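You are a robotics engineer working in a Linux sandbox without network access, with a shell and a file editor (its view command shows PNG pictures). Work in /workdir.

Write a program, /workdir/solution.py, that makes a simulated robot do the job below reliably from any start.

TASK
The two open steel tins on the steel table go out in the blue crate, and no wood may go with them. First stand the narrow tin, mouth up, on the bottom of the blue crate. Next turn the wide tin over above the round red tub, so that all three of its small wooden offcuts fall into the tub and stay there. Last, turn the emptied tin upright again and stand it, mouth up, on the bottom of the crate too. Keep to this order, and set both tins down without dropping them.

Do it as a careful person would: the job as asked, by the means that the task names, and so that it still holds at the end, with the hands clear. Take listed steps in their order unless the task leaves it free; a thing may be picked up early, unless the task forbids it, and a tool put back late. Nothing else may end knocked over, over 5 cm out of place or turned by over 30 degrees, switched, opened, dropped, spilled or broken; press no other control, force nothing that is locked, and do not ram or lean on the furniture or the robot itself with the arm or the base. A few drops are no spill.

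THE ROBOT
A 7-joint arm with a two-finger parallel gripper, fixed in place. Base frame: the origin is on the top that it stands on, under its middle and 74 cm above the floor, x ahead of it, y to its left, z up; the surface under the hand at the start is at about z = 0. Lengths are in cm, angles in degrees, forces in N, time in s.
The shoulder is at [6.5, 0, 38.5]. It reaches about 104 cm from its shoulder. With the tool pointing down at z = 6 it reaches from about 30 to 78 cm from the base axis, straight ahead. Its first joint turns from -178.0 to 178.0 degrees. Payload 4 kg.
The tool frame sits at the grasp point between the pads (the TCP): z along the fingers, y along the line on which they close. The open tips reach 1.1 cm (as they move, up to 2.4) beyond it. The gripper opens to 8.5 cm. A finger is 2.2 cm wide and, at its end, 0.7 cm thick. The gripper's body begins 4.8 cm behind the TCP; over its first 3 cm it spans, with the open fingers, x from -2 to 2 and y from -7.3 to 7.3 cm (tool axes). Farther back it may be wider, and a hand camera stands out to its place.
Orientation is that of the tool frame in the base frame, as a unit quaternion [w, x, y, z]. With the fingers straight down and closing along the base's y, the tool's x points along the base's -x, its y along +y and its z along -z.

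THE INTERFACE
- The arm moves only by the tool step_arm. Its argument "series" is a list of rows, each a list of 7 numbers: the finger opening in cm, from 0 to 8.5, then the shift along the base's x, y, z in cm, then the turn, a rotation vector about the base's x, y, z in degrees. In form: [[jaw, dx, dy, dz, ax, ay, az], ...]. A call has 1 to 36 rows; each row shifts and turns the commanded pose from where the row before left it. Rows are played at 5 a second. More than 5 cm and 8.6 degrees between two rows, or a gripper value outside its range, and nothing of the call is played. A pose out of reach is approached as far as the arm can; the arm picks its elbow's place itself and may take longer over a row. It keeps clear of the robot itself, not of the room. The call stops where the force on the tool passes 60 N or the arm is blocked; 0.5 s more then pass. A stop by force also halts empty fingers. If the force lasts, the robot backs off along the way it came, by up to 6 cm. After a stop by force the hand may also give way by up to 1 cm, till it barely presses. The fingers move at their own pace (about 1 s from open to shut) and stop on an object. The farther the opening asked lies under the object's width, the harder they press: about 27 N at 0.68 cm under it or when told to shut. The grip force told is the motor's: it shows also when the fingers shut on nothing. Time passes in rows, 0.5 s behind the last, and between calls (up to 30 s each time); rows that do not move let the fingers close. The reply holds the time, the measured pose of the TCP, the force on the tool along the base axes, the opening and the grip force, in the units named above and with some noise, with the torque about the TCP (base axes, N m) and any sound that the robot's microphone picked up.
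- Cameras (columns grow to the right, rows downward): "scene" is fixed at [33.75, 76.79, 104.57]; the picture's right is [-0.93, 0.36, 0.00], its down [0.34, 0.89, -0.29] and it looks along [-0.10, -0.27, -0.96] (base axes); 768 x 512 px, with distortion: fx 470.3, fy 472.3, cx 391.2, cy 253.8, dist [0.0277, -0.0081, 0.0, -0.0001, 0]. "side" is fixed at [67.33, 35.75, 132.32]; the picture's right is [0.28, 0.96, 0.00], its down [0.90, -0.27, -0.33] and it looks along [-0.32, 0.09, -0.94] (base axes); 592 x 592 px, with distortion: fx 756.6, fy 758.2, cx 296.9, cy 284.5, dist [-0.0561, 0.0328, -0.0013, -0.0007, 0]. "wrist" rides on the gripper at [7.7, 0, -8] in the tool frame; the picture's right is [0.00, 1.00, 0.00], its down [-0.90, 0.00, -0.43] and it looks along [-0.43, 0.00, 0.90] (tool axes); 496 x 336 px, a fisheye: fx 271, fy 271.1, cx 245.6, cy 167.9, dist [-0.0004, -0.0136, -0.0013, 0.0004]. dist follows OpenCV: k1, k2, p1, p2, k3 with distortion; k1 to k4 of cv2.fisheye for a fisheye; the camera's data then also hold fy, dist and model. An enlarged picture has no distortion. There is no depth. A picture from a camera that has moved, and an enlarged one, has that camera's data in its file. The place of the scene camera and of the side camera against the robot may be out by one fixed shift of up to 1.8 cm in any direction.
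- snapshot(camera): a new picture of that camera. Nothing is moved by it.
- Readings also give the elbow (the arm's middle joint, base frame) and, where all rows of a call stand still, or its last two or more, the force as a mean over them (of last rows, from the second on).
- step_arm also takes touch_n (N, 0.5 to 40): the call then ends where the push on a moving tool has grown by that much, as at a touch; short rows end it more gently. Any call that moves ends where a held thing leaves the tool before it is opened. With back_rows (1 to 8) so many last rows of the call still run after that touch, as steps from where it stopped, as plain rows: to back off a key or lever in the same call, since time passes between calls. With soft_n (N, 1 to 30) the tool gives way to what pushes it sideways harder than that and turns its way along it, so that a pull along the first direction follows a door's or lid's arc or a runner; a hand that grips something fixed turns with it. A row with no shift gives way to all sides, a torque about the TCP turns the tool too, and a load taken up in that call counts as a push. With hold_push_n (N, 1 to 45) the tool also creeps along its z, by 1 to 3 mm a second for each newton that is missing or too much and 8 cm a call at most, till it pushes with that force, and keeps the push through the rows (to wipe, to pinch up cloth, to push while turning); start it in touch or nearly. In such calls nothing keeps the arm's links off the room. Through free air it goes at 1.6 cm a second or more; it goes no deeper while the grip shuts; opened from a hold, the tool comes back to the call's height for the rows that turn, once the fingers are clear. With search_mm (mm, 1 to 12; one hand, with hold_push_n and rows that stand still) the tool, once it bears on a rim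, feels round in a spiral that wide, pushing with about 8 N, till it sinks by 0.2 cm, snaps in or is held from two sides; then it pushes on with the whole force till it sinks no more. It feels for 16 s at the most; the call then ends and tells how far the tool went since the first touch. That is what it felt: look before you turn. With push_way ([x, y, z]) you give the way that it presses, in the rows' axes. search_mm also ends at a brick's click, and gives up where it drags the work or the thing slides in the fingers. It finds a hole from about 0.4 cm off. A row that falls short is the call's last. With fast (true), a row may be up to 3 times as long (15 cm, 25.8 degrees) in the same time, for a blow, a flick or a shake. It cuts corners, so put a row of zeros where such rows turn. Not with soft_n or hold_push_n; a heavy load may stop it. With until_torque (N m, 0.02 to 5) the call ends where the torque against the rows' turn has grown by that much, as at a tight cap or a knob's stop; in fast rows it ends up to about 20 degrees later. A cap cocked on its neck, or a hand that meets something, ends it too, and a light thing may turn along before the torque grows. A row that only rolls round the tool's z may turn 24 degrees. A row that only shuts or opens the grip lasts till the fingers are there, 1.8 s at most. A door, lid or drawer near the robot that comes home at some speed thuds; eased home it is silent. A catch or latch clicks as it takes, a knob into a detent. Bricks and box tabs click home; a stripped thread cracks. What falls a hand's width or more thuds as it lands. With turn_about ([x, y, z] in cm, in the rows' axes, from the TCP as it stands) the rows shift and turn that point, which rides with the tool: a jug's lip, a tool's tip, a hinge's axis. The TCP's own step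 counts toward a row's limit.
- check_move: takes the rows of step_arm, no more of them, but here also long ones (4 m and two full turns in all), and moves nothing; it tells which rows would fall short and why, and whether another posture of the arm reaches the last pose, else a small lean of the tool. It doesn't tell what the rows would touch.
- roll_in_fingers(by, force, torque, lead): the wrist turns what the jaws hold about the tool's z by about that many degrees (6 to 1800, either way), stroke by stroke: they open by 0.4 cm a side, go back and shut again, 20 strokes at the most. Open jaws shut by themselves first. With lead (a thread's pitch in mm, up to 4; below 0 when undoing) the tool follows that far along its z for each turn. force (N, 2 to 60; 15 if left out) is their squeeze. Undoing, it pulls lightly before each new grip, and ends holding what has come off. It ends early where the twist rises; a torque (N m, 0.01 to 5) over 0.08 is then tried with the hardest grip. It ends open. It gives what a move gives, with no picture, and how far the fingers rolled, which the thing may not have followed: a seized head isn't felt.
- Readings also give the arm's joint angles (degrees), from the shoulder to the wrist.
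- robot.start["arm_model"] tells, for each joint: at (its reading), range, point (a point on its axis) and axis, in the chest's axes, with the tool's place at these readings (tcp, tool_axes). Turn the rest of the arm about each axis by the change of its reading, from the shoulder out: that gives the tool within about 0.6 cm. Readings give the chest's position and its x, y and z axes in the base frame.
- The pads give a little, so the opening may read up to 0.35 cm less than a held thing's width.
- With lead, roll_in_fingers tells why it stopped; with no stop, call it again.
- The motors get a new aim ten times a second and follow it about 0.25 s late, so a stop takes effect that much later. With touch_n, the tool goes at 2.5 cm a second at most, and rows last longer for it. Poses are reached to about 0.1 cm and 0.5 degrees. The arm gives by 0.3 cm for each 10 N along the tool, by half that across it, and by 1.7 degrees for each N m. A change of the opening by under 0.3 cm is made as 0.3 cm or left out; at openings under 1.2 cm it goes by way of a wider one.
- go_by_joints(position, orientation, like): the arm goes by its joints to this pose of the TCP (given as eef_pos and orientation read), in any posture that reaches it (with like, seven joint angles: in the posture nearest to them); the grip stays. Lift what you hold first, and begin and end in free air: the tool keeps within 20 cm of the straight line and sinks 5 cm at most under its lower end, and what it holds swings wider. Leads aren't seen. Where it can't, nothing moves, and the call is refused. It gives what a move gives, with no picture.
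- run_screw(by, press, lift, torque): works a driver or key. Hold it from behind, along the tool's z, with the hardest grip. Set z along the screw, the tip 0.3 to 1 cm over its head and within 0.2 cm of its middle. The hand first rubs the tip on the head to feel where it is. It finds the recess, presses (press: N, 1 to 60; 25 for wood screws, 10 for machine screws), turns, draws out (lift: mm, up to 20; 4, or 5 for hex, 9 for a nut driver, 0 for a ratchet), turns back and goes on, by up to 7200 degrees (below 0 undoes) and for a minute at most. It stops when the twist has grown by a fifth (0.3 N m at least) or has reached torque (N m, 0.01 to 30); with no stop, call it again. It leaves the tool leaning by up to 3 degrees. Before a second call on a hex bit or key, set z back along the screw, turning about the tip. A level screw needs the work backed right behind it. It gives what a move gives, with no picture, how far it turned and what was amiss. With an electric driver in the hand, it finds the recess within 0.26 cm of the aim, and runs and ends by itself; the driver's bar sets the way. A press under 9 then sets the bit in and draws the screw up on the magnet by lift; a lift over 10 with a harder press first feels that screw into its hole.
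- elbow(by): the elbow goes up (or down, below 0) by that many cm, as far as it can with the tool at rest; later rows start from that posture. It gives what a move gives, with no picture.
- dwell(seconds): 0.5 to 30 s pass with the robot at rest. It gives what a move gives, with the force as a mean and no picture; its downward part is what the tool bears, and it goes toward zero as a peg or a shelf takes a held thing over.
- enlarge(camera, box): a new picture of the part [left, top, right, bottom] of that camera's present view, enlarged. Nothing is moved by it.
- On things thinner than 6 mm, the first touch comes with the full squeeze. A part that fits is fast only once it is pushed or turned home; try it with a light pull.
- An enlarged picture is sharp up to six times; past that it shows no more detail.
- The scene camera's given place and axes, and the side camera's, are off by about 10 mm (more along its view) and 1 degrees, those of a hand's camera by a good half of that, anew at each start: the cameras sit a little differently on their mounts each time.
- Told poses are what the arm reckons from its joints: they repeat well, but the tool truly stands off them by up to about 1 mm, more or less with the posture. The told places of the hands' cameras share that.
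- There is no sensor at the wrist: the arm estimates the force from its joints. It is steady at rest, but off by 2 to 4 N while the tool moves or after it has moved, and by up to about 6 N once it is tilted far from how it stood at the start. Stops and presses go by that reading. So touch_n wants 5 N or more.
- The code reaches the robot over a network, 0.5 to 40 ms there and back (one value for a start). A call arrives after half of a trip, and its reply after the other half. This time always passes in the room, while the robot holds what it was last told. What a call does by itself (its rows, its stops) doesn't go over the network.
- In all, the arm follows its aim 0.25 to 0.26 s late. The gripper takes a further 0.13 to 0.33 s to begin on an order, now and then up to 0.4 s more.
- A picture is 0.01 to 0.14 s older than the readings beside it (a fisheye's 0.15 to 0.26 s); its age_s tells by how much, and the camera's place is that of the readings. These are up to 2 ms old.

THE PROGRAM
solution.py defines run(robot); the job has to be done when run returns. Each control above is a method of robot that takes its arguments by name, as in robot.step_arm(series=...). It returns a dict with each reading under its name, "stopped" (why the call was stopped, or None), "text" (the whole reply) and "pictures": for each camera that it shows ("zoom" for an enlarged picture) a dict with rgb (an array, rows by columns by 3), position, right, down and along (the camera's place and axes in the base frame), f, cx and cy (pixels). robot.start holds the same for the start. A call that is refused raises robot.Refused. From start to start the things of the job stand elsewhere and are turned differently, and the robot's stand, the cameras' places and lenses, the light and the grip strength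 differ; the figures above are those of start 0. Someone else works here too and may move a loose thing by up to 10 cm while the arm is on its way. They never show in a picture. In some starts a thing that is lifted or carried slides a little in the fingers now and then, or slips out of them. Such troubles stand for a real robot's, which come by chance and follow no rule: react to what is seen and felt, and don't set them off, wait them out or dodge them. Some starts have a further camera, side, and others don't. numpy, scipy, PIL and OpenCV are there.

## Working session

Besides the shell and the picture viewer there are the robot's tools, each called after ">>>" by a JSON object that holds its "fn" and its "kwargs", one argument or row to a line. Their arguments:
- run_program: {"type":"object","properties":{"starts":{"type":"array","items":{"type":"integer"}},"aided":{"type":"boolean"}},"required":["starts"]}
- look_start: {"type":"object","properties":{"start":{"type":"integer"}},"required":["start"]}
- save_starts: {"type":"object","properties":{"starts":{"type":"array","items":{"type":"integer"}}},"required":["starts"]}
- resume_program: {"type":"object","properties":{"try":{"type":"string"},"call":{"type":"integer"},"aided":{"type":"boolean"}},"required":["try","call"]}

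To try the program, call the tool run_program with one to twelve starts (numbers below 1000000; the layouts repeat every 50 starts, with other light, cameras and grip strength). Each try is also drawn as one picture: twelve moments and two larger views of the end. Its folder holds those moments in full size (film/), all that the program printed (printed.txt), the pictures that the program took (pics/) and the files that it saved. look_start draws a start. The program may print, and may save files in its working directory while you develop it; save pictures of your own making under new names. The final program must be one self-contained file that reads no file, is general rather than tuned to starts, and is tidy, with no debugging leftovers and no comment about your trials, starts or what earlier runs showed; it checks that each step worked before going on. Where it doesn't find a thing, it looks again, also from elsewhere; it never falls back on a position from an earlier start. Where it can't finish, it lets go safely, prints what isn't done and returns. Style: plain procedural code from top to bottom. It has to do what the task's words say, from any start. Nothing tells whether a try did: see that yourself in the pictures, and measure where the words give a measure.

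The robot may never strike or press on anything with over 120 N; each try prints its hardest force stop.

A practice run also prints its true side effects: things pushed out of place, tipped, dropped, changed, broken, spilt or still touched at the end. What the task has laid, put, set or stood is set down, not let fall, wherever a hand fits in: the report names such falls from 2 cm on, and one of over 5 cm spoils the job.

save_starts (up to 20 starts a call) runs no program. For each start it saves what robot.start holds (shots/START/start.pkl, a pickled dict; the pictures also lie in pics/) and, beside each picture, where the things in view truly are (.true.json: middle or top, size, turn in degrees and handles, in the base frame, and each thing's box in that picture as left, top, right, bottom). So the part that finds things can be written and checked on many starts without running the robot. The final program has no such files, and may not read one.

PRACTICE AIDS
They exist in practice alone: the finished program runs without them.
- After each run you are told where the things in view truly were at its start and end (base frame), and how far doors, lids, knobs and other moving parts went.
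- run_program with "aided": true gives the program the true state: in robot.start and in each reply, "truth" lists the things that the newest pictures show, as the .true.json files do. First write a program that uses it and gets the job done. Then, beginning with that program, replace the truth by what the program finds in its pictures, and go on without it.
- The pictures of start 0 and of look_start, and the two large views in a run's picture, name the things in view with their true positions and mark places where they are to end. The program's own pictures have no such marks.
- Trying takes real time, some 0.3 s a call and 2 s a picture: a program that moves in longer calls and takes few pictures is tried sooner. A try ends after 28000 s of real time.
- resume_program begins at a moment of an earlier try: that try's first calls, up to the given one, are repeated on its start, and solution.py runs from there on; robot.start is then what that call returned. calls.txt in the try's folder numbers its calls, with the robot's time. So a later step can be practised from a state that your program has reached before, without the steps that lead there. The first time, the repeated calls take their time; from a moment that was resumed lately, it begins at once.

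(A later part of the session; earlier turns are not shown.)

```bash
cd /workdir && sed -n 420,820p solution.py
```

```text
def plan_errand(job, tin):
    """Chooses a grip with which the tin's whole errand can be done; returns it and its plan."""
    best, best_score = None, -np.inf
    for rank, grips in enumerate(grips_for(tin)):
        for grip in grips:
            plans = plan_carry(job, extend(job, from_here(job), pick_goals(job, grip), grip, False), grip)
            score = plans[0]["slack"] + 0.3 * plans[0]["merit"] - 0.05 * rank if plans else -np.inf
            if score > best_score:
                best, best_score = (grip, plans[0]), score
        if best and best[1]["slack"] > 2.0:
            break
    return best


# ---------------------------------------------------------------- moving

def tool_pose(job):
    w, x, y, z = job["reading"]["orientation"]
    return np.array(job["reading"]["eef_pos"], float), Rotation.from_quat([x, y, z, w]).as_matrix()


def play(job, P, R, **options):
    """Takes the tool along a route; tells whether it got to the end."""
    for part in np.array_split(np.arange(len(P)), (len(P) - 1) // 32 + 1):
        here = tool_pose(job)
        lead = straight(here[0][None], here[1][None], P[part[:1]], R[part[:1]])
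        way, turned = np.vstack([here[0], lead[0][0], P[part[1:]]]), np.vstack([[here[1]], lead[1][0], R[part[1:]]])
        steps = np.hstack([np.diff(way, axis=0), np.degrees(rotvec(turned[1:] @ transposed(turned[:-1])))])
        pieces = np.floor((np.linalg.norm(steps.reshape(-1, 2, 3), axis=2) / [4.5, 8.0]).max(1)) + 1
        steps = np.repeat(steps / pieces[:, None], pieces.astype(int), 0)
        for first in range(0, len(steps), 36):
            rows = [[job["jaw"], *step] for step in steps[first:first + 36].tolist()]
            job["reading"] = job["robot"].step_arm(series=rows, **options)
            if job["reading"]["stopped"]:
                return False
        if np.linalg.norm(tool_pose(job)[0] - way[-1]) > 1.5:
            return False
    return True


def move(job, P, R, step=3.0, **options):
    """Takes the tool straight to a pose, `step` cm a row at most."""
    P0, R0 = tool_pose(job)
    turn = rotvec(R @ R0.T)
    t = shares(np.linalg.norm(P - P0) * 3.0 / step, np.degrees(np.linalg.norm(turn)))[:, None]
    return play(job, P0 + (P - P0) * t, rotmat(turn * t) @ R0, **options)


def lift(job, z, step=3.0):
    P, R = tool_pose(job)
    return P[2] > z - 0.5 or move(job, np.append(P[:2], z), R, step)


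def travel(job, P, R):
    """Takes the tool to a pose the way that plans do: up, then across."""
    here = from_here(job)[0]
    way = transfer(job["arm"], here["q"][None], here["P"][None], here["R"][None], P[None], R[None])
    return play(job, way[0][0], way[1][0])


def set_jaw(job, opening):
    job["jaw"] = opening
    job["reading"] = job["robot"].step_arm(series=[[opening, 0, 0, 0, 0, 0, 0]] * 3)


# ---------------------------------------------------------------- pictures

def project(view, fix, points):
    """Pixels of points; `fix` is the shift and turn of the camera against its told place."""
    axes = view["axes"] @ rotmat(np.radians(fix[3:]))
    x, y, z = np.moveaxis((points - view["position"] - view["axes"] @ fix[:3]) @ axes, -1, 0)
    k, r = view["dist"], np.hypot(x, y) + 1e-9
    angle = np.minimum(np.arctan2(r, z), 1.3)
    if view["model"] == "fisheye":
        scale = angle * np.polyval([k[3], k[2], k[1], k[0], 1], angle ** 2) / r
        u, v = x * scale, y * scale
    else:
        t = np.tan(np.minimum(angle, 0.95))
        a, b, radial = x * t / r, y * t / r, np.polyval([k[4], k[1], k[0], 1], t * t)
        u = a * radial + 2 * k[2] * a * b + k[3] * (t * t + 2 * a * a)
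        v = b * radial + 2 * k[3] * a * b + k[2] * (t * t + 2 * b * b)
    return np.stack([view["cx"] + view["f"] * u, view["cy"] + view["fy"] * v], -1)


def sample(image, pixels):
    """Values of an image at pixels; NaN outside it."""
    flat = pixels.reshape(-1, 2).astype(np.float32)
    padded = np.resize(flat, (len(flat) // 1000 + 1, 1000, 2))
    values = cv2.remap(image, padded, None, cv2.INTER_LINEAR, borderValue=np.nan)
    return values.ravel()[:len(flat)].reshape(pixels.shape[:-1])


def shown(view, measure, points):
    """A colour measure of the picture at points of the room; NaN where they are out of sight."""
    return sample(view[measure], project(view, view["fix"], points))


def robot_bodies(job, camera):
    """The parts of the hand and the arm that a camera can see, each as a cloud of points."""
    P, R = tool_pose(job)
    balls = hand_balls(max(job["reading"]["opening"], 0.0))
    if camera == "wrist":
        balls = balls[balls[:, 2] > -6.9]
    balls = np.column_stack([P + balls[:, :3] @ R.T, balls[:, 3] + 0.15])
    if camera != "wrist":
        joints = forward(job["arm"], np.array([job["reading"]["joint angles"]], float))[0][0]
        links = np.vstack([np.linspace(joints[a], joints[b], 12) for a, b in ((0, 1), (1, 3), (3, 5))])
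        balls = np.vstack([balls + [0, 0, 0, 0.8], np.column_stack([links, np.full(len(links), 5.0)])])
    shell = np.vstack([circle(np.cos(a), np.sin(a), 10) for a in (-1.2, -0.6, 0, 0.6, 1.2)])
    return list(balls[:, None, :3] + balls[:, None, 3:] * shell)


def take_view(job, camera, bodies):
    """A new picture with the colour measures that tell the things apart; NaN where `bodies` are in the way."""
    view = dict(job["robot"].snapshot(camera=camera)["pictures"][camera], camera=camera, fix=job["fix"][camera])
    view["axes"] = np.column_stack([view[key] for key in ("right", "down", "along")])
    rgb = cv2.GaussianBlur(view["rgb"].astype(np.float32), (0, 0), 0.7)
    for body in bodies:
        cv2.fillConvexPoly(rgb, cv2.convexHull(project(view, view["fix"], body).astype(np.int32)), (np.nan,) * 3)
    r, g, b = np.moveaxis(rgb, -1, 0)
    total = r + g + b + 30
    view["red"], view["green"] = (r - np.maximum(g, b)) / total, (g - np.maximum(r, b)) / total
    view["warm"] = (np.minimum(r, 1.15 * g) - b) / total
    blue = (b - np.maximum(r, 0.9 * g)) / total
    view["blue"] = np.clip(blue, 0.04, 0.2)
    view["mouth"] = -np.log(total) - 12 * np.maximum(blue, 0)       # darker than the table, not blue
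    return view


def level_grid(centre, span, step, z):
    """A square grid of points at one height."""
    shifts = np.arange(-int(span / step), int(span / step) + 1) * step
    x, y = np.meshgrid(centre[0] + shifts, centre[1] + shifts)
    return np.stack([x, y, np.full(x.shape, z)], -1)


# ---------------------------------------------------------------- outlines of things

# For each thing: the measure that drops across its outline, and by how much at least.
EDGES = {"narrow": ("mouth", 0.06), "wide": ("mouth", 0.04), "tub": ("red", 0.03), "crate": ("blue", 0.02)}
EDGE_RADIUS = {"narrow": 3.3, "wide": 4.8, "tub": 6.15}


def in_base(name, poses, points):
    """Points of a thing's own frame for rows of its poses: (x, y, turn) of the crate, (x, y, z) of the others."""
    poses = np.asarray(poses)[..., None, :]
    if name == "crate":
        return points @ transposed(spin(poses[..., 0, 2])) + poses * [1, 1, 0]
    return points + poses


def outline(name, poses, eye):
    """Points on a thing's outline as seen from `eye`, and their outward directions, in its own frame."""
    if name == "crate":
        along = np.linspace(-0.85, 0.85, 14)
        normals = np.repeat([[1.0, 0, 0], [-1, 0, 0], [0, 1, 0], [0, -1, 0]], len(along), 0)
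        points = (normals + np.tile(along, 4)[:, None] * np.cross(UP, normals)) * np.append(CRATE_OUTSIDE - 0.2, 0)
        own_eye = (eye - poses * [1, 1, 0])[..., None, :] @ spin(poses[..., 2])
        facing = np.sum((own_eye - points) * normals, -1, keepdims=True) > 0
        return points + UP * np.where(facing, 1.4, HEIGHT[name] - 0.4), normals
    normals = circle(1.0, 0.0, 48)
    if name == "tub":
        normals = normals[normals @ (eye - poses) < RADIUS[name] + 0.2 * eye[2]]
    return normals * EDGE_RADIUS[name] + UP * HEIGHT[name], normals


def trace(view, name, pose, points, normals, width):
    """Where an outline truly runs near its expected place: its points, their pixels and the pixel normals."""
    measure, drop = EDGES[name]
    at, out, ahead = (project(view, view["fix"], in_base(name, pose, points + d))
                      for d in (0, width * normals, 0.1 * np.cross(UP, normals)))
    across = (ahead - at)[:, ::-1] * [1, -1]
    across /= np.linalg.norm(across, axis=1, keepdims=True) + 1e-9
    reach = np.sum((out - at) * across, 1)
    across *= np.sign(reach)[:, None]
    line = at[:, None] + (np.maximum(np.abs(reach), 2.0)[:, None] * np.linspace(-1, 1, 41))[..., None] * across[:, None]
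    inner, outer = sample(view[measure], line - across[:, None]), sample(view[measure], line + across[:, None])
    if name == "crate":     # only its outermost edge counts, not those of its holes
        outer = np.maximum.accumulate(outer[:, ::-1], 1)[:, ::-1]
    fall = inner - outer
    best, each = np.argmax(np.nan_to_num(fall), 1), np.arange(len(points))
    good = np.isfinite(fall).all(1) & (fall[each, best] > drop) & (best % 40 > 0)
    pixels = line[each, best]
    return {"name": name, "view": view, "points": points[good], "pixels": pixels[good], "across": across[good]}


def misfit(sighting, fix, pose):
    """Distances in pixels between a traced outline and the thing at a pose."""
    pixels = project(sighting["view"], fix, in_base(sighting["name"], pose, sighting["points"]))
    return np.sum((pixels - sighting["pixels"]) * sighting["across"], 1)


def free_part(name):
    """Which of a pose's three numbers are measured."""
    return np.array([1.0, 1.0, 1.0 if name == "crate" else 0.0])


def fit(sightings, pose, free):
    """Fits the free numbers of a thing's pose to its traced outlines."""
    cost = lambda d: np.concatenate([misfit(s, s["view"]["fix"], pose + d * free) for s in sightings] + [0.3 * d])
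    return pose + least_squares(cost, np.zeros(3), loss="cauchy").x * free


def refine(view, name, pose, free):
    """Traces a thing's outline in one picture ever more closely and fits its pose to it."""
    for width in (2.0, 1.5) if name == "crate" else (0.5, 0.3):
        sighting = trace(view, name, pose, *outline(name, pose, view["position"]), width)
        pose = fit([sighting], pose, free)
    return dict(sighting, pose=pose)


def ring_scores(view, name, pose, span):
    """For a grid of poses of a round thing: how well its rim shows (up to 1), and what part of it is in sight.

    The score is high where the picture has sharp edges that run along the rim, however faint they are.
    """
    measure, drop = EDGES[name]
    step, radius = 0.2, EDGE_RADIUS[name]
    grid = level_grid(pose, span + radius, step, pose[2] + HEIGHT[name])
    image = shown(view, measure, grid)
    slope = -(cv2.Sobel(image, -1, 1, 0) + 1j * cv2.Sobel(image, -1, 0, 1)) / 4
    known, slope = np.isfinite(slope), np.nan_to_num(slope)
    size = np.abs(slope)
    weight = size ** 2 / (size ** 2 + drop ** 2 + cv2.blur(size, (7, 7)) ** 2 / 2)
    offset = level_grid([0, 0], radius + 0.5, step, 0) @ [1, 1j, 0]
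    ring = np.maximum(1 - np.abs(np.abs(offset) - radius) / step, 0)
    ring /= ring.sum()
    seen = cv2.filter2D(np.float32(known), -1, ring, borderType=cv2.BORDER_CONSTANT)
    score = np.zeros_like(seen)
    for n, wave in itertools.product((1, 2, 3), (np.cos, np.sin)):
        field, kernel = weight * wave(n * np.angle(slope)), ring * wave(n * np.angle(offset))
        score += cv2.filter2D(np.float32(field), -1, kernel, borderType=cv2.BORDER_CONSTANT) / 3
    return (grid - UP * HEIGHT[name]).reshape(-1, 3), (score / np.maximum(seen, 0.6)).ravel(), seen.ravel()


def crate_scores(view, poses, gap):
    """For rows of poses of the crate: how well its outline shows (up to 1), and what part of it is in sight."""
    points, normals = outline("crate", poses, view["position"])
    rim, inner, outer, beyond = (shown(view, "blue", in_base("crate", poses, points + s * normals))
                                 for s in (-gap / 2, -gap, gap, gap + 1.5))
    drop = np.clip((np.maximum(inner, rim) - np.maximum(outer, np.nan_to_num(beyond))) / 0.07, -1, 1)
    seen = np.isfinite(drop).mean(1)
    return poses, np.nansum(drop, 1) / len(normals) / np.maximum(seen, 0.5), seen


def candidates(view, name, pose, span, turn_span=0.0, count=3):
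    """The likeliest places of a thing within `span` of a pose, each fitted to the picture; the best comes first."""
    if name == "crate":
        turns = np.arange(-int(turn_span / 5), int(turn_span / 5) + 1) * 5.0
        poses = np.vstack([level_grid(pose, span, 1.5, pose[2] + turn).reshape(-1, 3) for turn in turns])
        poses, score, seen = crate_scores(view, poses, 1.6)
        score -= 0.003 * np.linalg.norm((poses - pose) * [1, 1, 0.1], axis=1)
    else:
        poses, score, seen = ring_scores(view, name, pose, span)
    found = []
    for _ in range(count):
        best = np.argmax(score)
        if score[best] > 0.2:
            sighting = dict(refine(view, name, poses[best], free_part(name)), score=score[best], seen=seen[best])
            if name == "crate":
                _, (sighting["score"],), (sighting["seen"],) = crate_scores(view, sighting["pose"][None], 0.7)
            found.append(sighting)
        score[np.linalg.norm((poses - poses[best]) * [1, 1, 0.2], axis=1) < 3] = -1
    return sorted(found, key=lambda sighting: -sighting["score"])


def inside(view, name, pose, measure):
    """A measure's values over the mouth of a tin or of the tub."""
    disc = np.vstack([circle(f * RADIUS[name], HEIGHT[name], int(100 * f)) for f in np.arange(0.05, 0.85, 0.05)])
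    values = shown(view, measure, pose + disc)
    return values[np.isfinite(values)]


# ---------------------------------------------------------------- keeping track of things

LEAST_SCORE = {"narrow": 0.5, "wide": 0.45, "tub": 0.4, "crate": 0.7}


def in_crate(world, pose):
    return "crate" in world and bool(np.all(np.abs(within(world["crate"], pose)[:2]) < CRATE_INSIDE))


def apart(name, a, b):
    """How far a thing has gone between two of its poses."""
    if name == "crate":
        return np.hypot(*(a - b)[:2]) + 0.35 * abs(wrap(2 * (a[2] - b[2])) / 2)
    return np.hypot(*(a - b)[:2])


def believable(job, sighting):
    """Whether a match is good enough, has the thing's colour and lies where the thing can stand."""
    name, view, pose = sighting["name"], sighting["view"], sighting["pose"]
    if sighting["score"] < LEAST_SCORE[name] or sighting["seen"] < 0.4:
        return False
    if name == "crate":
        return True
    red, blue = inside(view, name, pose, "red"), inside(view, name, pose, "blue")
    if len(red) < 60 or box_distance(pose, *STAND_BOXES[0]) < 3:
        return False
    if name == "tub":
        return np.median(red) > 0.12
    others = [other for other in RADIUS if other in job["seen"] and other != name]
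    clear = all(apart(name, pose, job["world"][other]) > RADIUS[name] + 1 for other in others)
    return clear and np.median(red) < 0.1 and np.median(blue) < 0.1 and (pose[2] > 0) == in_crate(job["world"], pose)


def starting_points(job, view, name):
    """Where to search a picture for a thing (pose, span, span of turn): round its last place, or else everywhere."""
    world = job["world"]
    if name == "crate" and name in world:
        return [(world[name], 12.0, 30.0)]
    if name == "crate":
        grid = level_grid([0, 0], 120.0, 1.0, HEIGHT["crate"] / 2)
        blue = cv2.blur(np.float32(shown(view, "blue", grid) > 0.1), (31, 31))
        return [(grid[blue > 0.8 * blue.max()].mean(0) * [1, 1, 0], 15.0, 90.0)] if blue.max() > 0.2 else []
    feet = [0.0, CRATE_FLOOR] if name != "tub" and "crate" in world else [0.0]
    if name in world:
        return [(np.append(world[name][:2], foot), 13.0, 0.0) for foot in feet]
    return [(np.zeros(3), 110.0, 0.0)] + [(np.append(world["crate"][:2], foot), 22.0, 0.0) for foot in feet[1:]]


def sight(job, view, name):
    """The best believable match of a thing in one picture, or None."""
    known = job["world"].get(name)
    found = [s for start in starting_points(job, view, name) for s in candidates(view, name, *start)]
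    found = [s for s in found if believable(job, s)]
    for sighting in found:
        stays = known is not None and apart(name, sighting["pose"], known) < 2
        sighting["close"] = name != "crate" and np.linalg.norm(sighting["pose"] - view["position"]) < 55
        sighting["trust"] = sighting["score"] + 0.4 * sighting["seen"] + 0.15 * stays + 0.4 * sighting["close"]
    return max(found, key=lambda sighting: sighting["trust"], default=None)


def look(job):
    """Looks with every camera and updates the places of the things; returns how far the farthest has moved."""
    job["reading"] = job["robot"].dwell(seconds=0.5)
    P, R = tool_pose(job)
    held = [P + tin_edges(job["grip"], 0.4, 24) @ R.T] if job["grip"] else []
    job["views"] = [take_view(job, camera, robot_bodies(job, camera) + held) for camera in job["fix"]]
    job["seen"], job["sightings"], moved = {}, [], 0.0
    for name in THINGS:
        if job["grip"] and job["grip"]["tin"] == name:
            continue
        sightings = [s for s in (sight(job, view, name) for view in job["views"]) if s]
        if sightings:
            best = job["seen"][name] = max(sightings, key=lambda sighting: sighting["trust"])
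            job["sightings"] += [s for s in sightings if apart(name, s["pose"], best["pose"]) < 9]
            agreeing = [s for s in sightings if apart(name, s["pose"], best["pose"]) < 2.5]
            pose = best["pose"] if best["close"] else fit(agreeing, best["pose"], free_part(name))
            shift = apart(name, pose, job["world"][name]) if name in job["world"] else np.inf
            if shift > (1.5 if name == "crate" else 0.8) or best["close"]:
                job["world"][name], moved = pose, max(moved, shift)
    return moved


def whole_patches(view, colour, level, least, most):
    """Middles (x + iy) of the patches of a colour at the height of the panel's marks that are wholly in sight."""
    step = 0.3
    grid = level_grid(view["position"], 90.0, step, PANEL_MARKS_Z)
    _, _, stats, middles = cv2.connectedComponentsWithStats(np.uint8(~(shown(view, colour, grid) <= level)))
    area = stats[:, cv2.CC_STAT_AREA] * step ** 2
    return (middles[(area > least) & (area < most)] * step + grid[0, 0, :2]) @ [1, 1j]


def panel_matches(views):
    """Places of the control panel that fit two patches of some pictures, each with the support of all its marks."""
    patches = {"green": np.concatenate([whole_patches(view, "green", 0.12, 2.5, 9) for view in views]),
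               "warm": np.concatenate([whole_patches(view, "warm", 0.22, 15, 60) for view in views])}
    for (colour_a, a, _), (colour_b, b, _) in itertools.combinations(PANEL_MARKS, 2):
        for p, q in itertools.product(patches[colour_a], patches[colour_b]):
            if abs(abs(q - p) - abs(b - a)) < 0.8:
                turn = np.exp(1j * np.angle((q - p) / (b - a)))
                origin = p - a * turn
                gaps = [np.abs(patches[colour] - origin - mark * turn).min(initial=leeway) / leeway
                        for colour, mark, leeway in PANEL_MARKS]
                frame = np.array([origin.real, origin.imag, np.angle(turn, deg=True)])
                yield frame, (1 - np.square(gaps)) @ PANEL_WEIGHTS


def note_panel(job, views):
    """Notes the control panel's place from some pictures; tells whether that place is sure.

    The work area lies off the end where the row of keys begins, which settles the row's direction.
    """
    middle = np.mean([pose * [1, 1, 0] for name, pose in job["world"].items() if name in THINGS] or [0 * UP], 0)
    matches = [(frame, support) for frame, support in panel_matches(views) if within(frame, middle)[0] < -5]
    frame, support = max(matches, key=lambda match: match[1], default=(None, 0))
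    if support > 2.5:
        job["world"]["panel"] = frame
    return support > 3.5


def with_sighting(sightings, new):
    """Adds a sighting to those kept for calibration.  Where the thing has been moved, its older ones go."""
    camera = new["view"]["camera"]
    before = [s for s in sightings if s["name"] == new["name"] and s["view"]["camera"] == camera]
    if before and apart(new["name"], before[-1]["pose"], new["pose"]) > (4.0 if camera == "wrist" else 1.5):
        return [s for s in sightings if s["name"] != new["name"]] + [new]
    if before and camera != "wrist":
        return [s for s in sightings if s is not before[-1]] + [max(new, before[-1], key=lambda s: s["trust"])]
```

```bash
cd /workdir && sed -n 820,1183p solution.py
```

```text
        return [s for s in sightings if s is not before[-1]] + [max(new, before[-1], key=lambda s: s["trust"])]
    return sightings + [new]


def calibrate(job, sightings):
    """Finds how each camera truly sits, from the outlines of the same things in many pictures.

    Returns whether the outlines agree.  Those that do not are left out, the worst first.
    """
    cameras = list(job["fix"])
    doubt = np.array([[0.6] * 6 if camera == "wrist" else [1.5, 1.5, 2.0, 1.0, 1.0, 1.0] for camera in cameras])
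    poses = np.array([job["world"][name] for name in THINGS])
    free = np.array([free_part(name) for name in THINGS])

    def unpack(x):
        return dict(zip(cameras, x[12:].reshape(-1, 6))), dict(zip(THINGS, poses + free * x[:12].reshape(4, 3)))

    def misfits(x):
        fixes, places = unpack(x)
        return [misfit(s, fixes[s["view"]["camera"]], places[s["name"]]) for s in sightings]

    x, total = np.concatenate([np.zeros(12), *job["fix"].values()]), len(sightings)
    cost = lambda x: np.concatenate([*misfits(x), 0.01 * x[:12], 2 * x[12:] / doubt.ravel()])
    while len(sightings) > 0.7 * total:
        x = least_squares(cost, x, loss="soft_l1", ftol=1e-4).x
        errors = [np.median(np.abs(m)) for m in misfits(x)]
        if max(errors) < 1.5:
            fixes, places = unpack(x)
            for camera in cameras:
                job["fix"][camera][:] = fixes[camera]
            job["world"].update(places)
            return True
        sightings = [s for s, error in zip(sightings, errors) if error < max(errors)]
    return False


def held_foot(job):
    """Where the foot of the tin in the hand is, if the tin is upright."""
    P, R = tool_pose(job)
    return P + R @ job["grip"]["rim"] - UP * HEIGHT[job["grip"]["tin"]]


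def seat_in_hand(job, view, grip):
    """The grip with the tin where the picture shows it, if that is near its planned seat; else None."""
    P, R = tool_pose(job)
    foot = P + R @ grip["rim"] - UP * HEIGHT[grip["tin"]]
    found = [s for drop in np.arange(6) * 0.5 for s in candidates(view, grip["tin"], foot - drop * UP, 2.0, count=1)]
    best = max(found, key=lambda sighting: sighting["score"], default=None)
    if not best or best["score"] < 0.4:
        return None
    shift = refine(view, grip["tin"], best["pose"], np.ones(3))["pose"] - foot
    return dict(grip, rim=grip["rim"] + shift @ R) if np.linalg.norm(shift) < 3.5 else None


def look_in_hand(job):
    """Measures where the upright tin sits in the fingers, and on which side of them; returns the picture."""
    job["reading"] = job["robot"].dwell(seconds=0.5)
    grip = job["grip"]
    view = take_view(job, "wrist", robot_bodies(job, "wrist") if grip["side"] else [])
    planned, mirrored = (make_grip(grip["tin"], side, grip["lean"]) for side in (grip["side"], -grip["side"]))
    job["grip"] = seat_in_hand(job, view, planned) or seat_in_hand(job, view, mirrored) or grip
    return view


def wood_in_tin(view, foot):
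    """Whether some of what the wide tin's mouth shows is clearly warmer in colour than its steel."""
    warm = inside(view, "wide", foot, "warm")
    return len(warm) < 60 or np.mean(warm > np.percentile(warm, 10) + 0.07) > 0.015


def offcuts_in_tub(view, pose):
    """How many offcuts the pale patches in the tub make up, by their areas or by their separate cores."""
    step, radius = 0.1, RADIUS["tub"] - 1.0
    grid = level_grid(pose, radius, step, 2.0)
    pale = np.uint8((shown(view, "red", grid) < 0.12) & (np.linalg.norm((grid - pose)[..., :2], axis=-1) < radius))
    areas = cv2.connectedComponentsWithStats(pale)[2][1:, cv2.CC_STAT_AREA] * step ** 2
    depth = cv2.distanceTransform(pale, cv2.DIST_L2, 5) * step
    cores = max(cv2.connectedComponents(np.uint8(depth > least))[0] - 1 for least in (0.45, 0.6))
    return max(int(np.ceil(areas[areas > 1.5] / OFFCUT_AREA).sum()), cores)


# ---------------------------------------------------------------- getting a view

def unwind(job):
    """Brings the arm into its plain posture, with the empty hand high ahead of it."""
    lift(job, VIEW_Z + 7)
    heading = float(bearing(tool_pose(job)[0] - job["arm"]["shoulder"]))
    orientation = np.roll(Rotation.from_matrix(leaning(heading, 15.0)).as_quat(), 1).tolist()
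    posture = [heading, 15, 0, 100, 0, 50, 0]
    for reach, height in ((40, 45), (30, 50), (50, 45), (25, 60)):
        position = placed([*job["arm"]["shoulder"][:2], heading], np.array([reach, 0, height])).tolist()
        try:
            job["reading"] = job["robot"].go_by_joints(position=position, orientation=orientation, like=posture)
            return
        except job["robot"].Refused:
            continue


def view_from_above(job, target, z=VIEW_Z, used=()):
    """Takes the empty hand to where its camera sees a point, and looks."""
    job["jaw"] = FREE_HAND["open"]
    plans = extend(job, from_here(job), view_goals(target, z, FREE_HAND, used), FREE_HAND, False)
    if not plans:
        unwind(job)
        plans = extend(job, from_here(job), view_goals(target, max(z, VIEW_Z), FREE_HAND, used), FREE_HAND, False)
    if plans:
        travel(job, plans[0]["P"], plans[0]["R"])
    look(job)


def top_of(job, name):
    return np.append(job["world"][name][:2], HEIGHT[name])


def search(job, names):
    """Looks over the whole work area, from one place after another, till the named things are found."""
    scene = job["robot"].start["pictures"]["scene"]
    middle = np.subtract(scene["position"], np.multiply(scene["along"], scene["position"][2] / scene["along"][2]))
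    for turn, scale in ((0, 1.0), (-25, 0.8), (25, 0.8), (-20, 1.3), (20, 1.3), (0, 0.6)):
        if any(name not in job["world"] for name in names):
            view_from_above(job, scale * spin(turn) @ middle, VIEW_Z + 10)
    missing = [name for name in names if name not in job["world"]]
    if missing:
        raise RuntimeError("found no upright " + " and no ".join(NAMES[name] for name in missing))


def find(job, name):
    """Gets a fresh sight of a thing: from here, from above its last place, or else anywhere."""
    lift(job, CARRY_Z)
    look(job)
    for z in (VIEW_Z, VIEW_Z - 5):
        if name not in job["seen"] and name in job["world"]:
            view_from_above(job, top_of(job, name), z, [heading_of(tool_pose(job)[1])])
    if name not in job["seen"]:
        job["world"].pop(name, None)
        search(job, [name])


def survey(job):
    """Finds all things and the control panel, looks at them from several sides and calibrates the cameras on them."""
    look(job)
    views = list(job["views"])
    note_panel(job, views)
    search(job, THINGS)
    middle, used = (top_of(job, "narrow") + top_of(job, "wide")) / 2, []
    for outward in (20, 0, 35):
        if note_panel(job, views):
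            break
        view_from_above(job, middle + spin(bearing(middle)) @ [outward, 0, 0], OVERVIEW_Z, used)
        views += job["views"]
        used.append(heading_of(tool_pose(job)[1]))
    for _ in range(3):
        sightings = list(job["sightings"])
        for name, z in (("crate", VIEW_Z), ("tub", VIEW_Z), ("tub", 15.0), ("wide", VIEW_Z), ("narrow", VIEW_Z)):
            view_from_above(job, top_of(job, name), z, [heading_of(tool_pose(job)[1])] if name == "tub" else [])
            views += [view for view in job["views"] if view["camera"] == "wrist"]
            for new in job["sightings"]:
                sightings = with_sighting(sightings, new)
        if calibrate(job, sightings):
            break
    note_panel(job, views)


# ---------------------------------------------------------------- handling a tin

def holding(job):
    """Whether the fingers still stand on the tin; if not, they open."""
    grip = job["grip"]
    if abs(job["reading"]["opening"] - grip["width"]) < 0.55:
        return True
    job["world"][grip["tin"]] = held_foot(job) * [1, 1, 0]
    job["grip"] = None
    set_jaw(job, grip["open"])
    return False


def pick(job, tin):
    """Takes a tin up.  The hand stays empty where something has been moved or the grip fails."""
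    job["reading"] = job["robot"].elbow(by=20)
    choice = plan_errand(job, tin)
    if not choice:
        unwind(job)
        choice = plan_errand(job, tin)
    if not choice:
        raise RuntimeError("the arm has no way to take the %s and do its errand" % NAMES[tin])
    grip, plan = choice
    heading = heading_of(plan["stages"][0][1][0])
    job["jaw"] = grip["open"]
    P, R = upright_poses(grip, job["world"][tin], heading)
    if not travel(job, np.append(P[:2], CARRY_Z), R) or look(job) > 1.5:
        return
    P, R = upright_poses(grip, job["world"][tin], heading)
    if not move(job, P + 6.5 * UP, R) or look(job) > 1.5 or tin not in job["seen"]:
        return
    P, R = upright_poses(grip, job["world"][tin], heading)
    if not (move(job, P + 6 * UP, R) and move(job, P, R, step=0.4, touch_n=8)):
        return
    set_jaw(job, 0.0)
    job["grip"] = grip
    if holding(job):
        lift(job, P[2] + 4, step=1.0)
        if holding(job):
            look_in_hand(job)


def set_down(job, z):
    """Lowers the tin till it is felt to stand on a surface at height z, and lets go.

    A touch that comes too high is tried again harder; if it stays too high, the tin is kept in the hand.
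    """
    grip, (P, R) = job["grip"], tool_pose(job)
    P = P - UP * (held_foot(job)[2] - z)
    move(job, P + 2.5 * UP, R, step=0.5, touch_n=12)
    for force, leeway in ((6, 0.7), (9, 1.0), (12, 1.8)):
        if not holding(job) or held_foot(job)[2] > z + 3.5:
            return
        move(job, P - 2.0 * UP, R, step=0.15, touch_n=force)
        if holding(job) and held_foot(job)[2] < z + leeway:
            job["world"][grip["tin"]] = np.append(held_foot(job)[:2], z)
            job["grip"] = None
            set_jaw(job, grip["open"])
            lift(job, P[2] + 5, step=1.0)
            return


def put_back(job):
    """Stands the tin in the hand where it was taken from."""
    grip = job["grip"]
    plans = extend(job, from_here(job), pick_goals(job, grip), grip, True)
    if plans and travel(job, *(part[0] for part in plans[0]["stages"][0])):
        set_down(job, job["world"][grip["tin"]][2])


def approach(job):
    """Carries the tin to the start of its next stage and returns that stage; None where things have changed."""
    plans = plan_carry(job, from_here(job), job["grip"])
    if not plans and lift(job, CARRY_Z):
        job["reading"] = job["robot"].elbow(by=20)
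        plans = plan_carry(job, from_here(job), job["grip"])
    if not plans:
        return put_back(job)
    P, R = plans[0]["stages"][0]
    arrived = travel(job, P[0], R[0])
    if not holding(job):
        return None
    rim = job["grip"]["rim"]
    moved = look(job)
    look_in_hand(job)
    return (P, R) if arrived and max(moved, np.linalg.norm(job["grip"]["rim"] - rim)) < 1.0 else None


def look_past_tin(job):
    """Steps back with the tin till the hand's camera has the tub in view; tells whether the tub is seen."""
    grip = job["grip"]
    plans = extend(job, from_here(job), view_goals(top_of(job, "tub"), CARRY_Z, grip), grip, True)
    plans = plan_carry(job, plans, grip) or plans
    if plans:
        travel(job, *(part[0] for part in plans[0]["stages"][0]))
    look(job)
    return "tub" in job["seen"]


def pour(job):
    """Turns the wide tin over above the tub and upright again, and sees whether it is empty."""
    stage = approach(job)
    if stage and "tub" not in job["seen"]:
        stage = look_past_tin(job) and holding(job) and approach(job)
    if not stage:
        return
    P, R = stage
    tub, half, full = job["world"]["tub"], len(P) // 4, len(P) // 2 + 1
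    going = play(job, P[:half], R[:half])
    if going:
        look(job)
        going = apart("tub", job["world"]["tub"], tub) < 1.2 and play(job, P[half:full], R[half:full])
    if not holding(job):
        return
    job["reading"] = job["robot"].dwell(seconds=1.0)
    back = full + np.argmin(np.linalg.norm(R[full:] - tool_pose(job)[1], axis=(1, 2)))
    play(job, P[back:], R[back:])
    if holding(job):
        view = look_in_hand(job)
        job["poured"] = not wood_in_tin(view, held_foot(job))


def place(job):
    """Stands the tin on the crate's bottom."""
    if approach(job):
        set_down(job, CRATE_FLOOR)
        lift(job, CARRY_Z)


def deliver(job, tin):
    """Does a tin's errand step by step, until the tin is seen standing in the crate."""
    job["stood"].discard(tin)
    for _ in range(25):
        if not (job["grip"] and holding(job)):
            find(job, tin)
            if in_crate(job["world"], job["world"][tin]) and (tin == "narrow" or job["poured"]):
                job["stood"].add(tin)
                return
            pick(job, tin)
        elif tin == "wide" and not job["poured"]:
            pour(job)
        else:
            place(job)
    raise RuntimeError("too many attempts with the %s have failed" % NAMES[tin])


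def count_offcuts(job):
    """Counts the offcuts in the tub, from a second side too if some are hidden."""
    for _ in range(2):
        if job["offcuts"] < 3:
            find(job, "tub")
            view_from_above(job, top_of(job, "tub"), 20.0, [heading_of(tool_pose(job)[1])] if job["offcuts"] else [])
            if "tub" in job["seen"]:
                job["offcuts"] = max(job["offcuts"], offcuts_in_tub(job["seen"]["tub"]["view"], job["world"]["tub"]))


def let_go(job):
    """Stands a tin that is still in the hand back where it was, or else on what lies under it, and clears the hand."""
    if job["grip"] and holding(job):
        put_back(job)
    if job["grip"]:
        P, R = tool_pose(job)
        move(job, P - UP * held_foot(job)[2], R, step=0.4, touch_n=8)
        set_jaw(job, job["grip"]["open"])
        job["grip"] = None
    lift(job, VIEW_Z)


def report(job):
    """Prints what is not done."""
    undone = ["the %s does not stand in the crate" % NAMES[tin] for tin in TINS if tin not in job["stood"]]
    if not job["poured"]:
        undone.append("the wide tin is not emptied")
    elif job["offcuts"] < 3:
        undone.append("only %d of the 3 offcuts were seen in the tub" % job["offcuts"])
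    print("Not done: " + "; ".join(undone) + "." if undone else "Done.")


def do_job(job):
    """The whole job, in its order; steps that are done already are only checked."""
    survey(job)
    deliver(job, "narrow")
    deliver(job, "wide")
    count_offcuts(job)
    view_from_above(job, top_of(job, "crate"))
    for tin in TINS:        # a last check, which mends what has been undone meanwhile
        deliver(job, tin)


def run(robot):
    job = {"robot": robot, "reading": robot.start, "arm": read_arm(robot.start), "jaw": FREE_HAND["open"],
           "fix": {camera: np.zeros(6) for camera in robot.start["pictures"]},
           "world": {}, "seen": {}, "grip": None, "stood": set(), "poured": False, "offcuts": 0}
    for _ in range(2):
        try:
            do_job(job)
            break
        except (RuntimeError, robot.Refused) as reason:
            print("Breaking off:", reason)
            let_go(job)
    report(job)
```

>>> {"fn": "run_program", "kwargs": {
  "starts": [185,60429,71113,3312]
}}

```text
start 185: the program ran to its end; ended at 206 s after 151 calls; force stops 0; side effects: none; picture: runs/022_start185/film.png
truly, at the start (base frame, cm): screw tin middle [77.2, 29.1, 4.5], turned 95.0 degrees; good crate top [44.3, 34.9, 1.2], turned 85.0 degrees; offcut tin middle [85.3, 16.6, 3.8], turned -25.0 degrees; red kit tub middle [51.7, 2.7, 2.5], turned 162.0 degrees; beech offcut middle [84.0, 14.9, 1.1], turned -25.0 degrees; beech offcut middle [85.3, 16.6, 1.1], turned -25.0 degrees; beech offcut middle [86.6, 18.3, 1.1], turned -25.0 degrees
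truly, at the end (base frame, cm): screw tin middle [40.2, 44.8, 5.7], turned 165.0 degrees; good crate top [44.3, 34.9, 1.2], turned 85.0 degrees; offcut tin middle [45.6, 34.4, 5.0], turned 46.0 degrees; red kit tub middle [51.6, 2.7, 2.5], turned 162.0 degrees; beech offcut middle [49.8, 5.1, 1.3], turned -169.0 degrees; beech offcut middle [50.7, 0.2, 1.1], turned 25.0 degrees; beech offcut middle [48.6, 1.8, 2.1], turned -114.0 degrees; blue crate middle [44.3, 34.9, 8.5], turned 85.0 degrees; short beech rail middle [16.1, 31.8, 0.9], turned 88.0 degrees
truly, parts that move: lane A step key slides from 0 (shut) to 5 (open) mm: -0 at the start, -0 to -0 on the way, -0 at the end; main switch turns from 0 (shut) to 90 (open) degrees: 90 at the start, 90 to 90 on the way, 90 at the end; lane B step key slides from 0 (shut) to 5 (open) mm: -0 at the start, -0 to -0 on the way, -0 at the end; lane C step key slides from 0 (shut) to 5 (open) mm: -0 at the start, -0 to -0 on the way, -0 at the end; mode switch turns from 0 (shut) to 60 (open) degrees: 0 at the start, 0 to 0 on the way, 0 at the end; lane D step key slides from 0 (shut) to 5 (open) mm: -0 at the start, -0 to -0 on the way, -0 at the end; walking beam slides from 0 (shut) to 67 (open) mm: 0 at the start, 0 to 0 on the way, 0 at the end; beam lift slides from 0 (shut) to 61 (open) mm: -0 at the start, -0 to -0 on the way, -0 at the end
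Done.

start 60429: the program ran to its end; ended at 181 s after 144 calls; force stops 0; side effects: none; picture: runs/022_start60429/film.png
truly, at the start (base frame, cm): screw tin middle [52.1, -5.9, 4.5], turned -81.0 degrees; good crate top [80.0, 22.5, 1.2], turned -143.0 degrees; offcut tin middle [47.7, 13.2, 3.8], turned -63.0 degrees; red kit tub middle [52.8, 43.3, 2.5], turned -36.0 degrees; beech offcut middle [45.6, 12.7, 1.1], turned -63.0 degrees; beech offcut middle [47.7, 13.2, 1.1], turned -63.0 degrees; beech offcut middle [49.8, 13.6, 1.1], turned -63.0 degrees
truly, at the end (base frame, cm): screw tin middle [76.7, 16.0, 5.7], turned -23.0 degrees; good crate top [80.0, 22.5, 1.2], turned -143.0 degrees; offcut tin middle [84.8, 32.9, 5.0], turned 46.0 degrees; red kit tub middle [52.7, 43.3, 2.5], turned -36.0 degrees; beech offcut middle [49.9, 42.8, 1.1], turned -58.0 degrees; beech offcut middle [51.4, 46.4, 1.1], turned 24.0 degrees; beech offcut middle [53.5, 45.5, 1.3], turned -154.0 degrees; blue crate middle [80.0, 22.5, 8.5], turned -143.0 degrees
truly, parts that move: lane A step key slides from 0 (shut) to 5 (open) mm: -0 at the start, -0 to -0 on the way, -0 at the end; lane B step key slides from 0 (shut) to 5 (open) mm: -0 at the start, -0 to -0 on the way, -0 at the end; main switch turns from 0 (shut) to 90 (open) degrees: 90 at the start, 90 to 90 on the way, 90 at the end; lane C step key slides from 0 (shut) to 5 (open) mm: -0 at the start, -0 to -0 on the way, -0 at the end; mode switch turns from 0 (shut) to 60 (open) degrees: 0 at the start, 0 to 0 on the way, 0 at the end; lane D step key slides from 0 (shut) to 5 (open) mm: -0 at the start, -0 to -0 on the way, -0 at the end; reset key slides from 0 (shut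) to 5 (open) mm: -0 at the start, -0 to -0 on the way, -0 at the end; side conveyor step key slides from 0 (shut) to 5 (open) mm: -0 at the start, -0 to -0 on the way, -0 at the end
Done.

start 71113: the program ran to its end; ended at 198 s after 150 calls; force stops 0; side effects: none; picture: runs/022_start71113/film.png
truly, at the start (base frame, cm): screw tin middle [84.9, 23.3, 4.5], turned 124.0 degrees; good crate top [44.0, 42.0, 1.2], turned 0.0 degrees; offcut tin middle [55.5, 19.3, 3.8], turned 8.0 degrees; red kit tub middle [70.5, -2.3, 2.5], turned -98.0 degrees; beech offcut middle [55.3, 17.2, 1.1], turned 8.0 degrees; beech offcut middle [55.5, 19.3, 1.1], turned 8.0 degrees; beech offcut middle [55.7, 21.4, 1.1], turned 8.0 degrees; blue crate middle [44.0, 42.0, 8.5], turned 0.0 degrees
truly, at the end (base frame, cm): screw tin middle [34.0, 46.4, 5.7], turned -117.0 degrees; good crate top [44.0, 42.0, 1.2], turned 0.0 degrees; offcut tin middle [49.7, 46.8, 5.0], turned 19.0 degrees; red kit tub middle [70.4, -2.5, 2.5], turned -99.0 degrees; beech offcut middle [68.1, -4.1, 1.1], turned 142.0 degrees; beech offcut middle [69.9, -1.3, 1.1], turned 61.0 degrees; beech offcut middle [72.9, -1.3, 1.5], turned 82.0 degrees; blue crate middle [44.0, 42.0, 8.5], turned 0.0 degrees; short beech rail middle [16.1, 31.8, 0.9], turned 88.0 degrees
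truly, parts that move: lane A step key slides from 0 (shut) to 5 (open) mm: -0 at the start, -0 to -0 on the way, -0 at the end; lane B step key slides from 0 (shut) to 5 (open) mm: -0 at the start, -0 to -0 on the way, -0 at the end; main switch turns from 0 (shut) to 90 (open) degrees: 90 at the start, 90 to 90 on the way, 90 at the end; lane C step key slides from 0 (shut) to 5 (open) mm: -0 at the start, -0 to -0 on the way, -0 at the end; mode switch turns from 0 (shut) to 60 (open) degrees: 0 at the start, 0 to 0 on the way, 0 at the end; lane D step key slides from 0 (shut) to 5 (open) mm: -0 at the start, -0 to -0 on the way, -0 at the end; reset key slides from 0 (shut) to 5 (open) mm: -0 at the start, -0 to -0 on the way, -0 at the end; walking beam slides from 0 (shut) to 67 (open) mm: 0 at the start, 0 to 0 on the way, 0 at the end
Done.

start 3312: the program ran to its end; ended at 187 s after 146 calls; force stops 0; side effects: none; picture: runs/022_start3312/film.png
truly, at the start (base frame, cm): screw tin middle [74.0, 39.3, 4.5], turned 125.0 degrees; good crate top [40.2, 32.0, 1.2], turned 80.0 degrees; offcut tin middle [89.4, 25.4, 3.8], turned -147.0 degrees; red kit tub middle [82.1, 0.6, 2.5], turned -5.0 degrees; beech offcut middle [88.7, 27.4, 1.1], turned -147.0 degrees; beech offcut middle [89.4, 25.4, 1.1], turned -147.0 degrees; beech offcut middle [90.1, 23.4, 1.1], turned -147.0 degrees; blue crate middle [40.2, 32.0, 8.5], turned 80.0 degrees; short beech rail middle [16.1, 31.8, 0.9], turned 88.0 degrees
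truly, at the end (base frame, cm): screw tin middle [37.3, 42.2, 5.7], turned -175.0 degrees; good crate top [40.2, 32.0, 1.2], turned 80.0 degrees; offcut tin middle [42.9, 31.2, 5.0], turned -75.0 degrees; red kit tub middle [81.9, 0.3, 2.5], turned -5.0 degrees; beech offcut middle [79.3, -1.6, 1.3], turned -39.0 degrees; beech offcut middle [84.2, 0.8, 1.1], turned 161.0 degrees; beech offcut middle [81.1, 3.8, 2.4], turned -122.0 degrees; blue crate middle [40.2, 32.0, 8.5], turned 80.0 degrees; short beech rail middle [16.1, 31.8, 0.9], turned 88.0 degrees
truly, parts that move: lane A step key slides from 0 (shut) to 5 (open) mm: -0 at the start, -0 to -0 on the way, -0 at the end; lane B step key slides from 0 (shut) to 5 (open) mm: -0 at the start, -0 to -0 on the way, -0 at the end; main switch turns from 0 (shut) to 90 (open) degrees: 90 at the start, 90 to 90 on the way, 90 at the end; lane C step key slides from 0 (shut) to 5 (open) mm: -0 at the start, -0 to -0 on the way, -0 at the end; mode switch turns from 0 (shut) to 60 (open) degrees: 0 at the start, 0 to 0 on the way, 0 at the end; walking beam slides from 0 (shut) to 67 (open) mm: 0 at the start, 0 to 0 on the way, 0 at the end; lane D step key slides from 0 (shut) to 5 (open) mm: -0 at the start, -0 to -0 on the way, -0 at the end; reset key slides from 0 (shut) to 5 (open) mm: -0 at the start, -0 to -0 on the way, -0 at the end
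Done.
```

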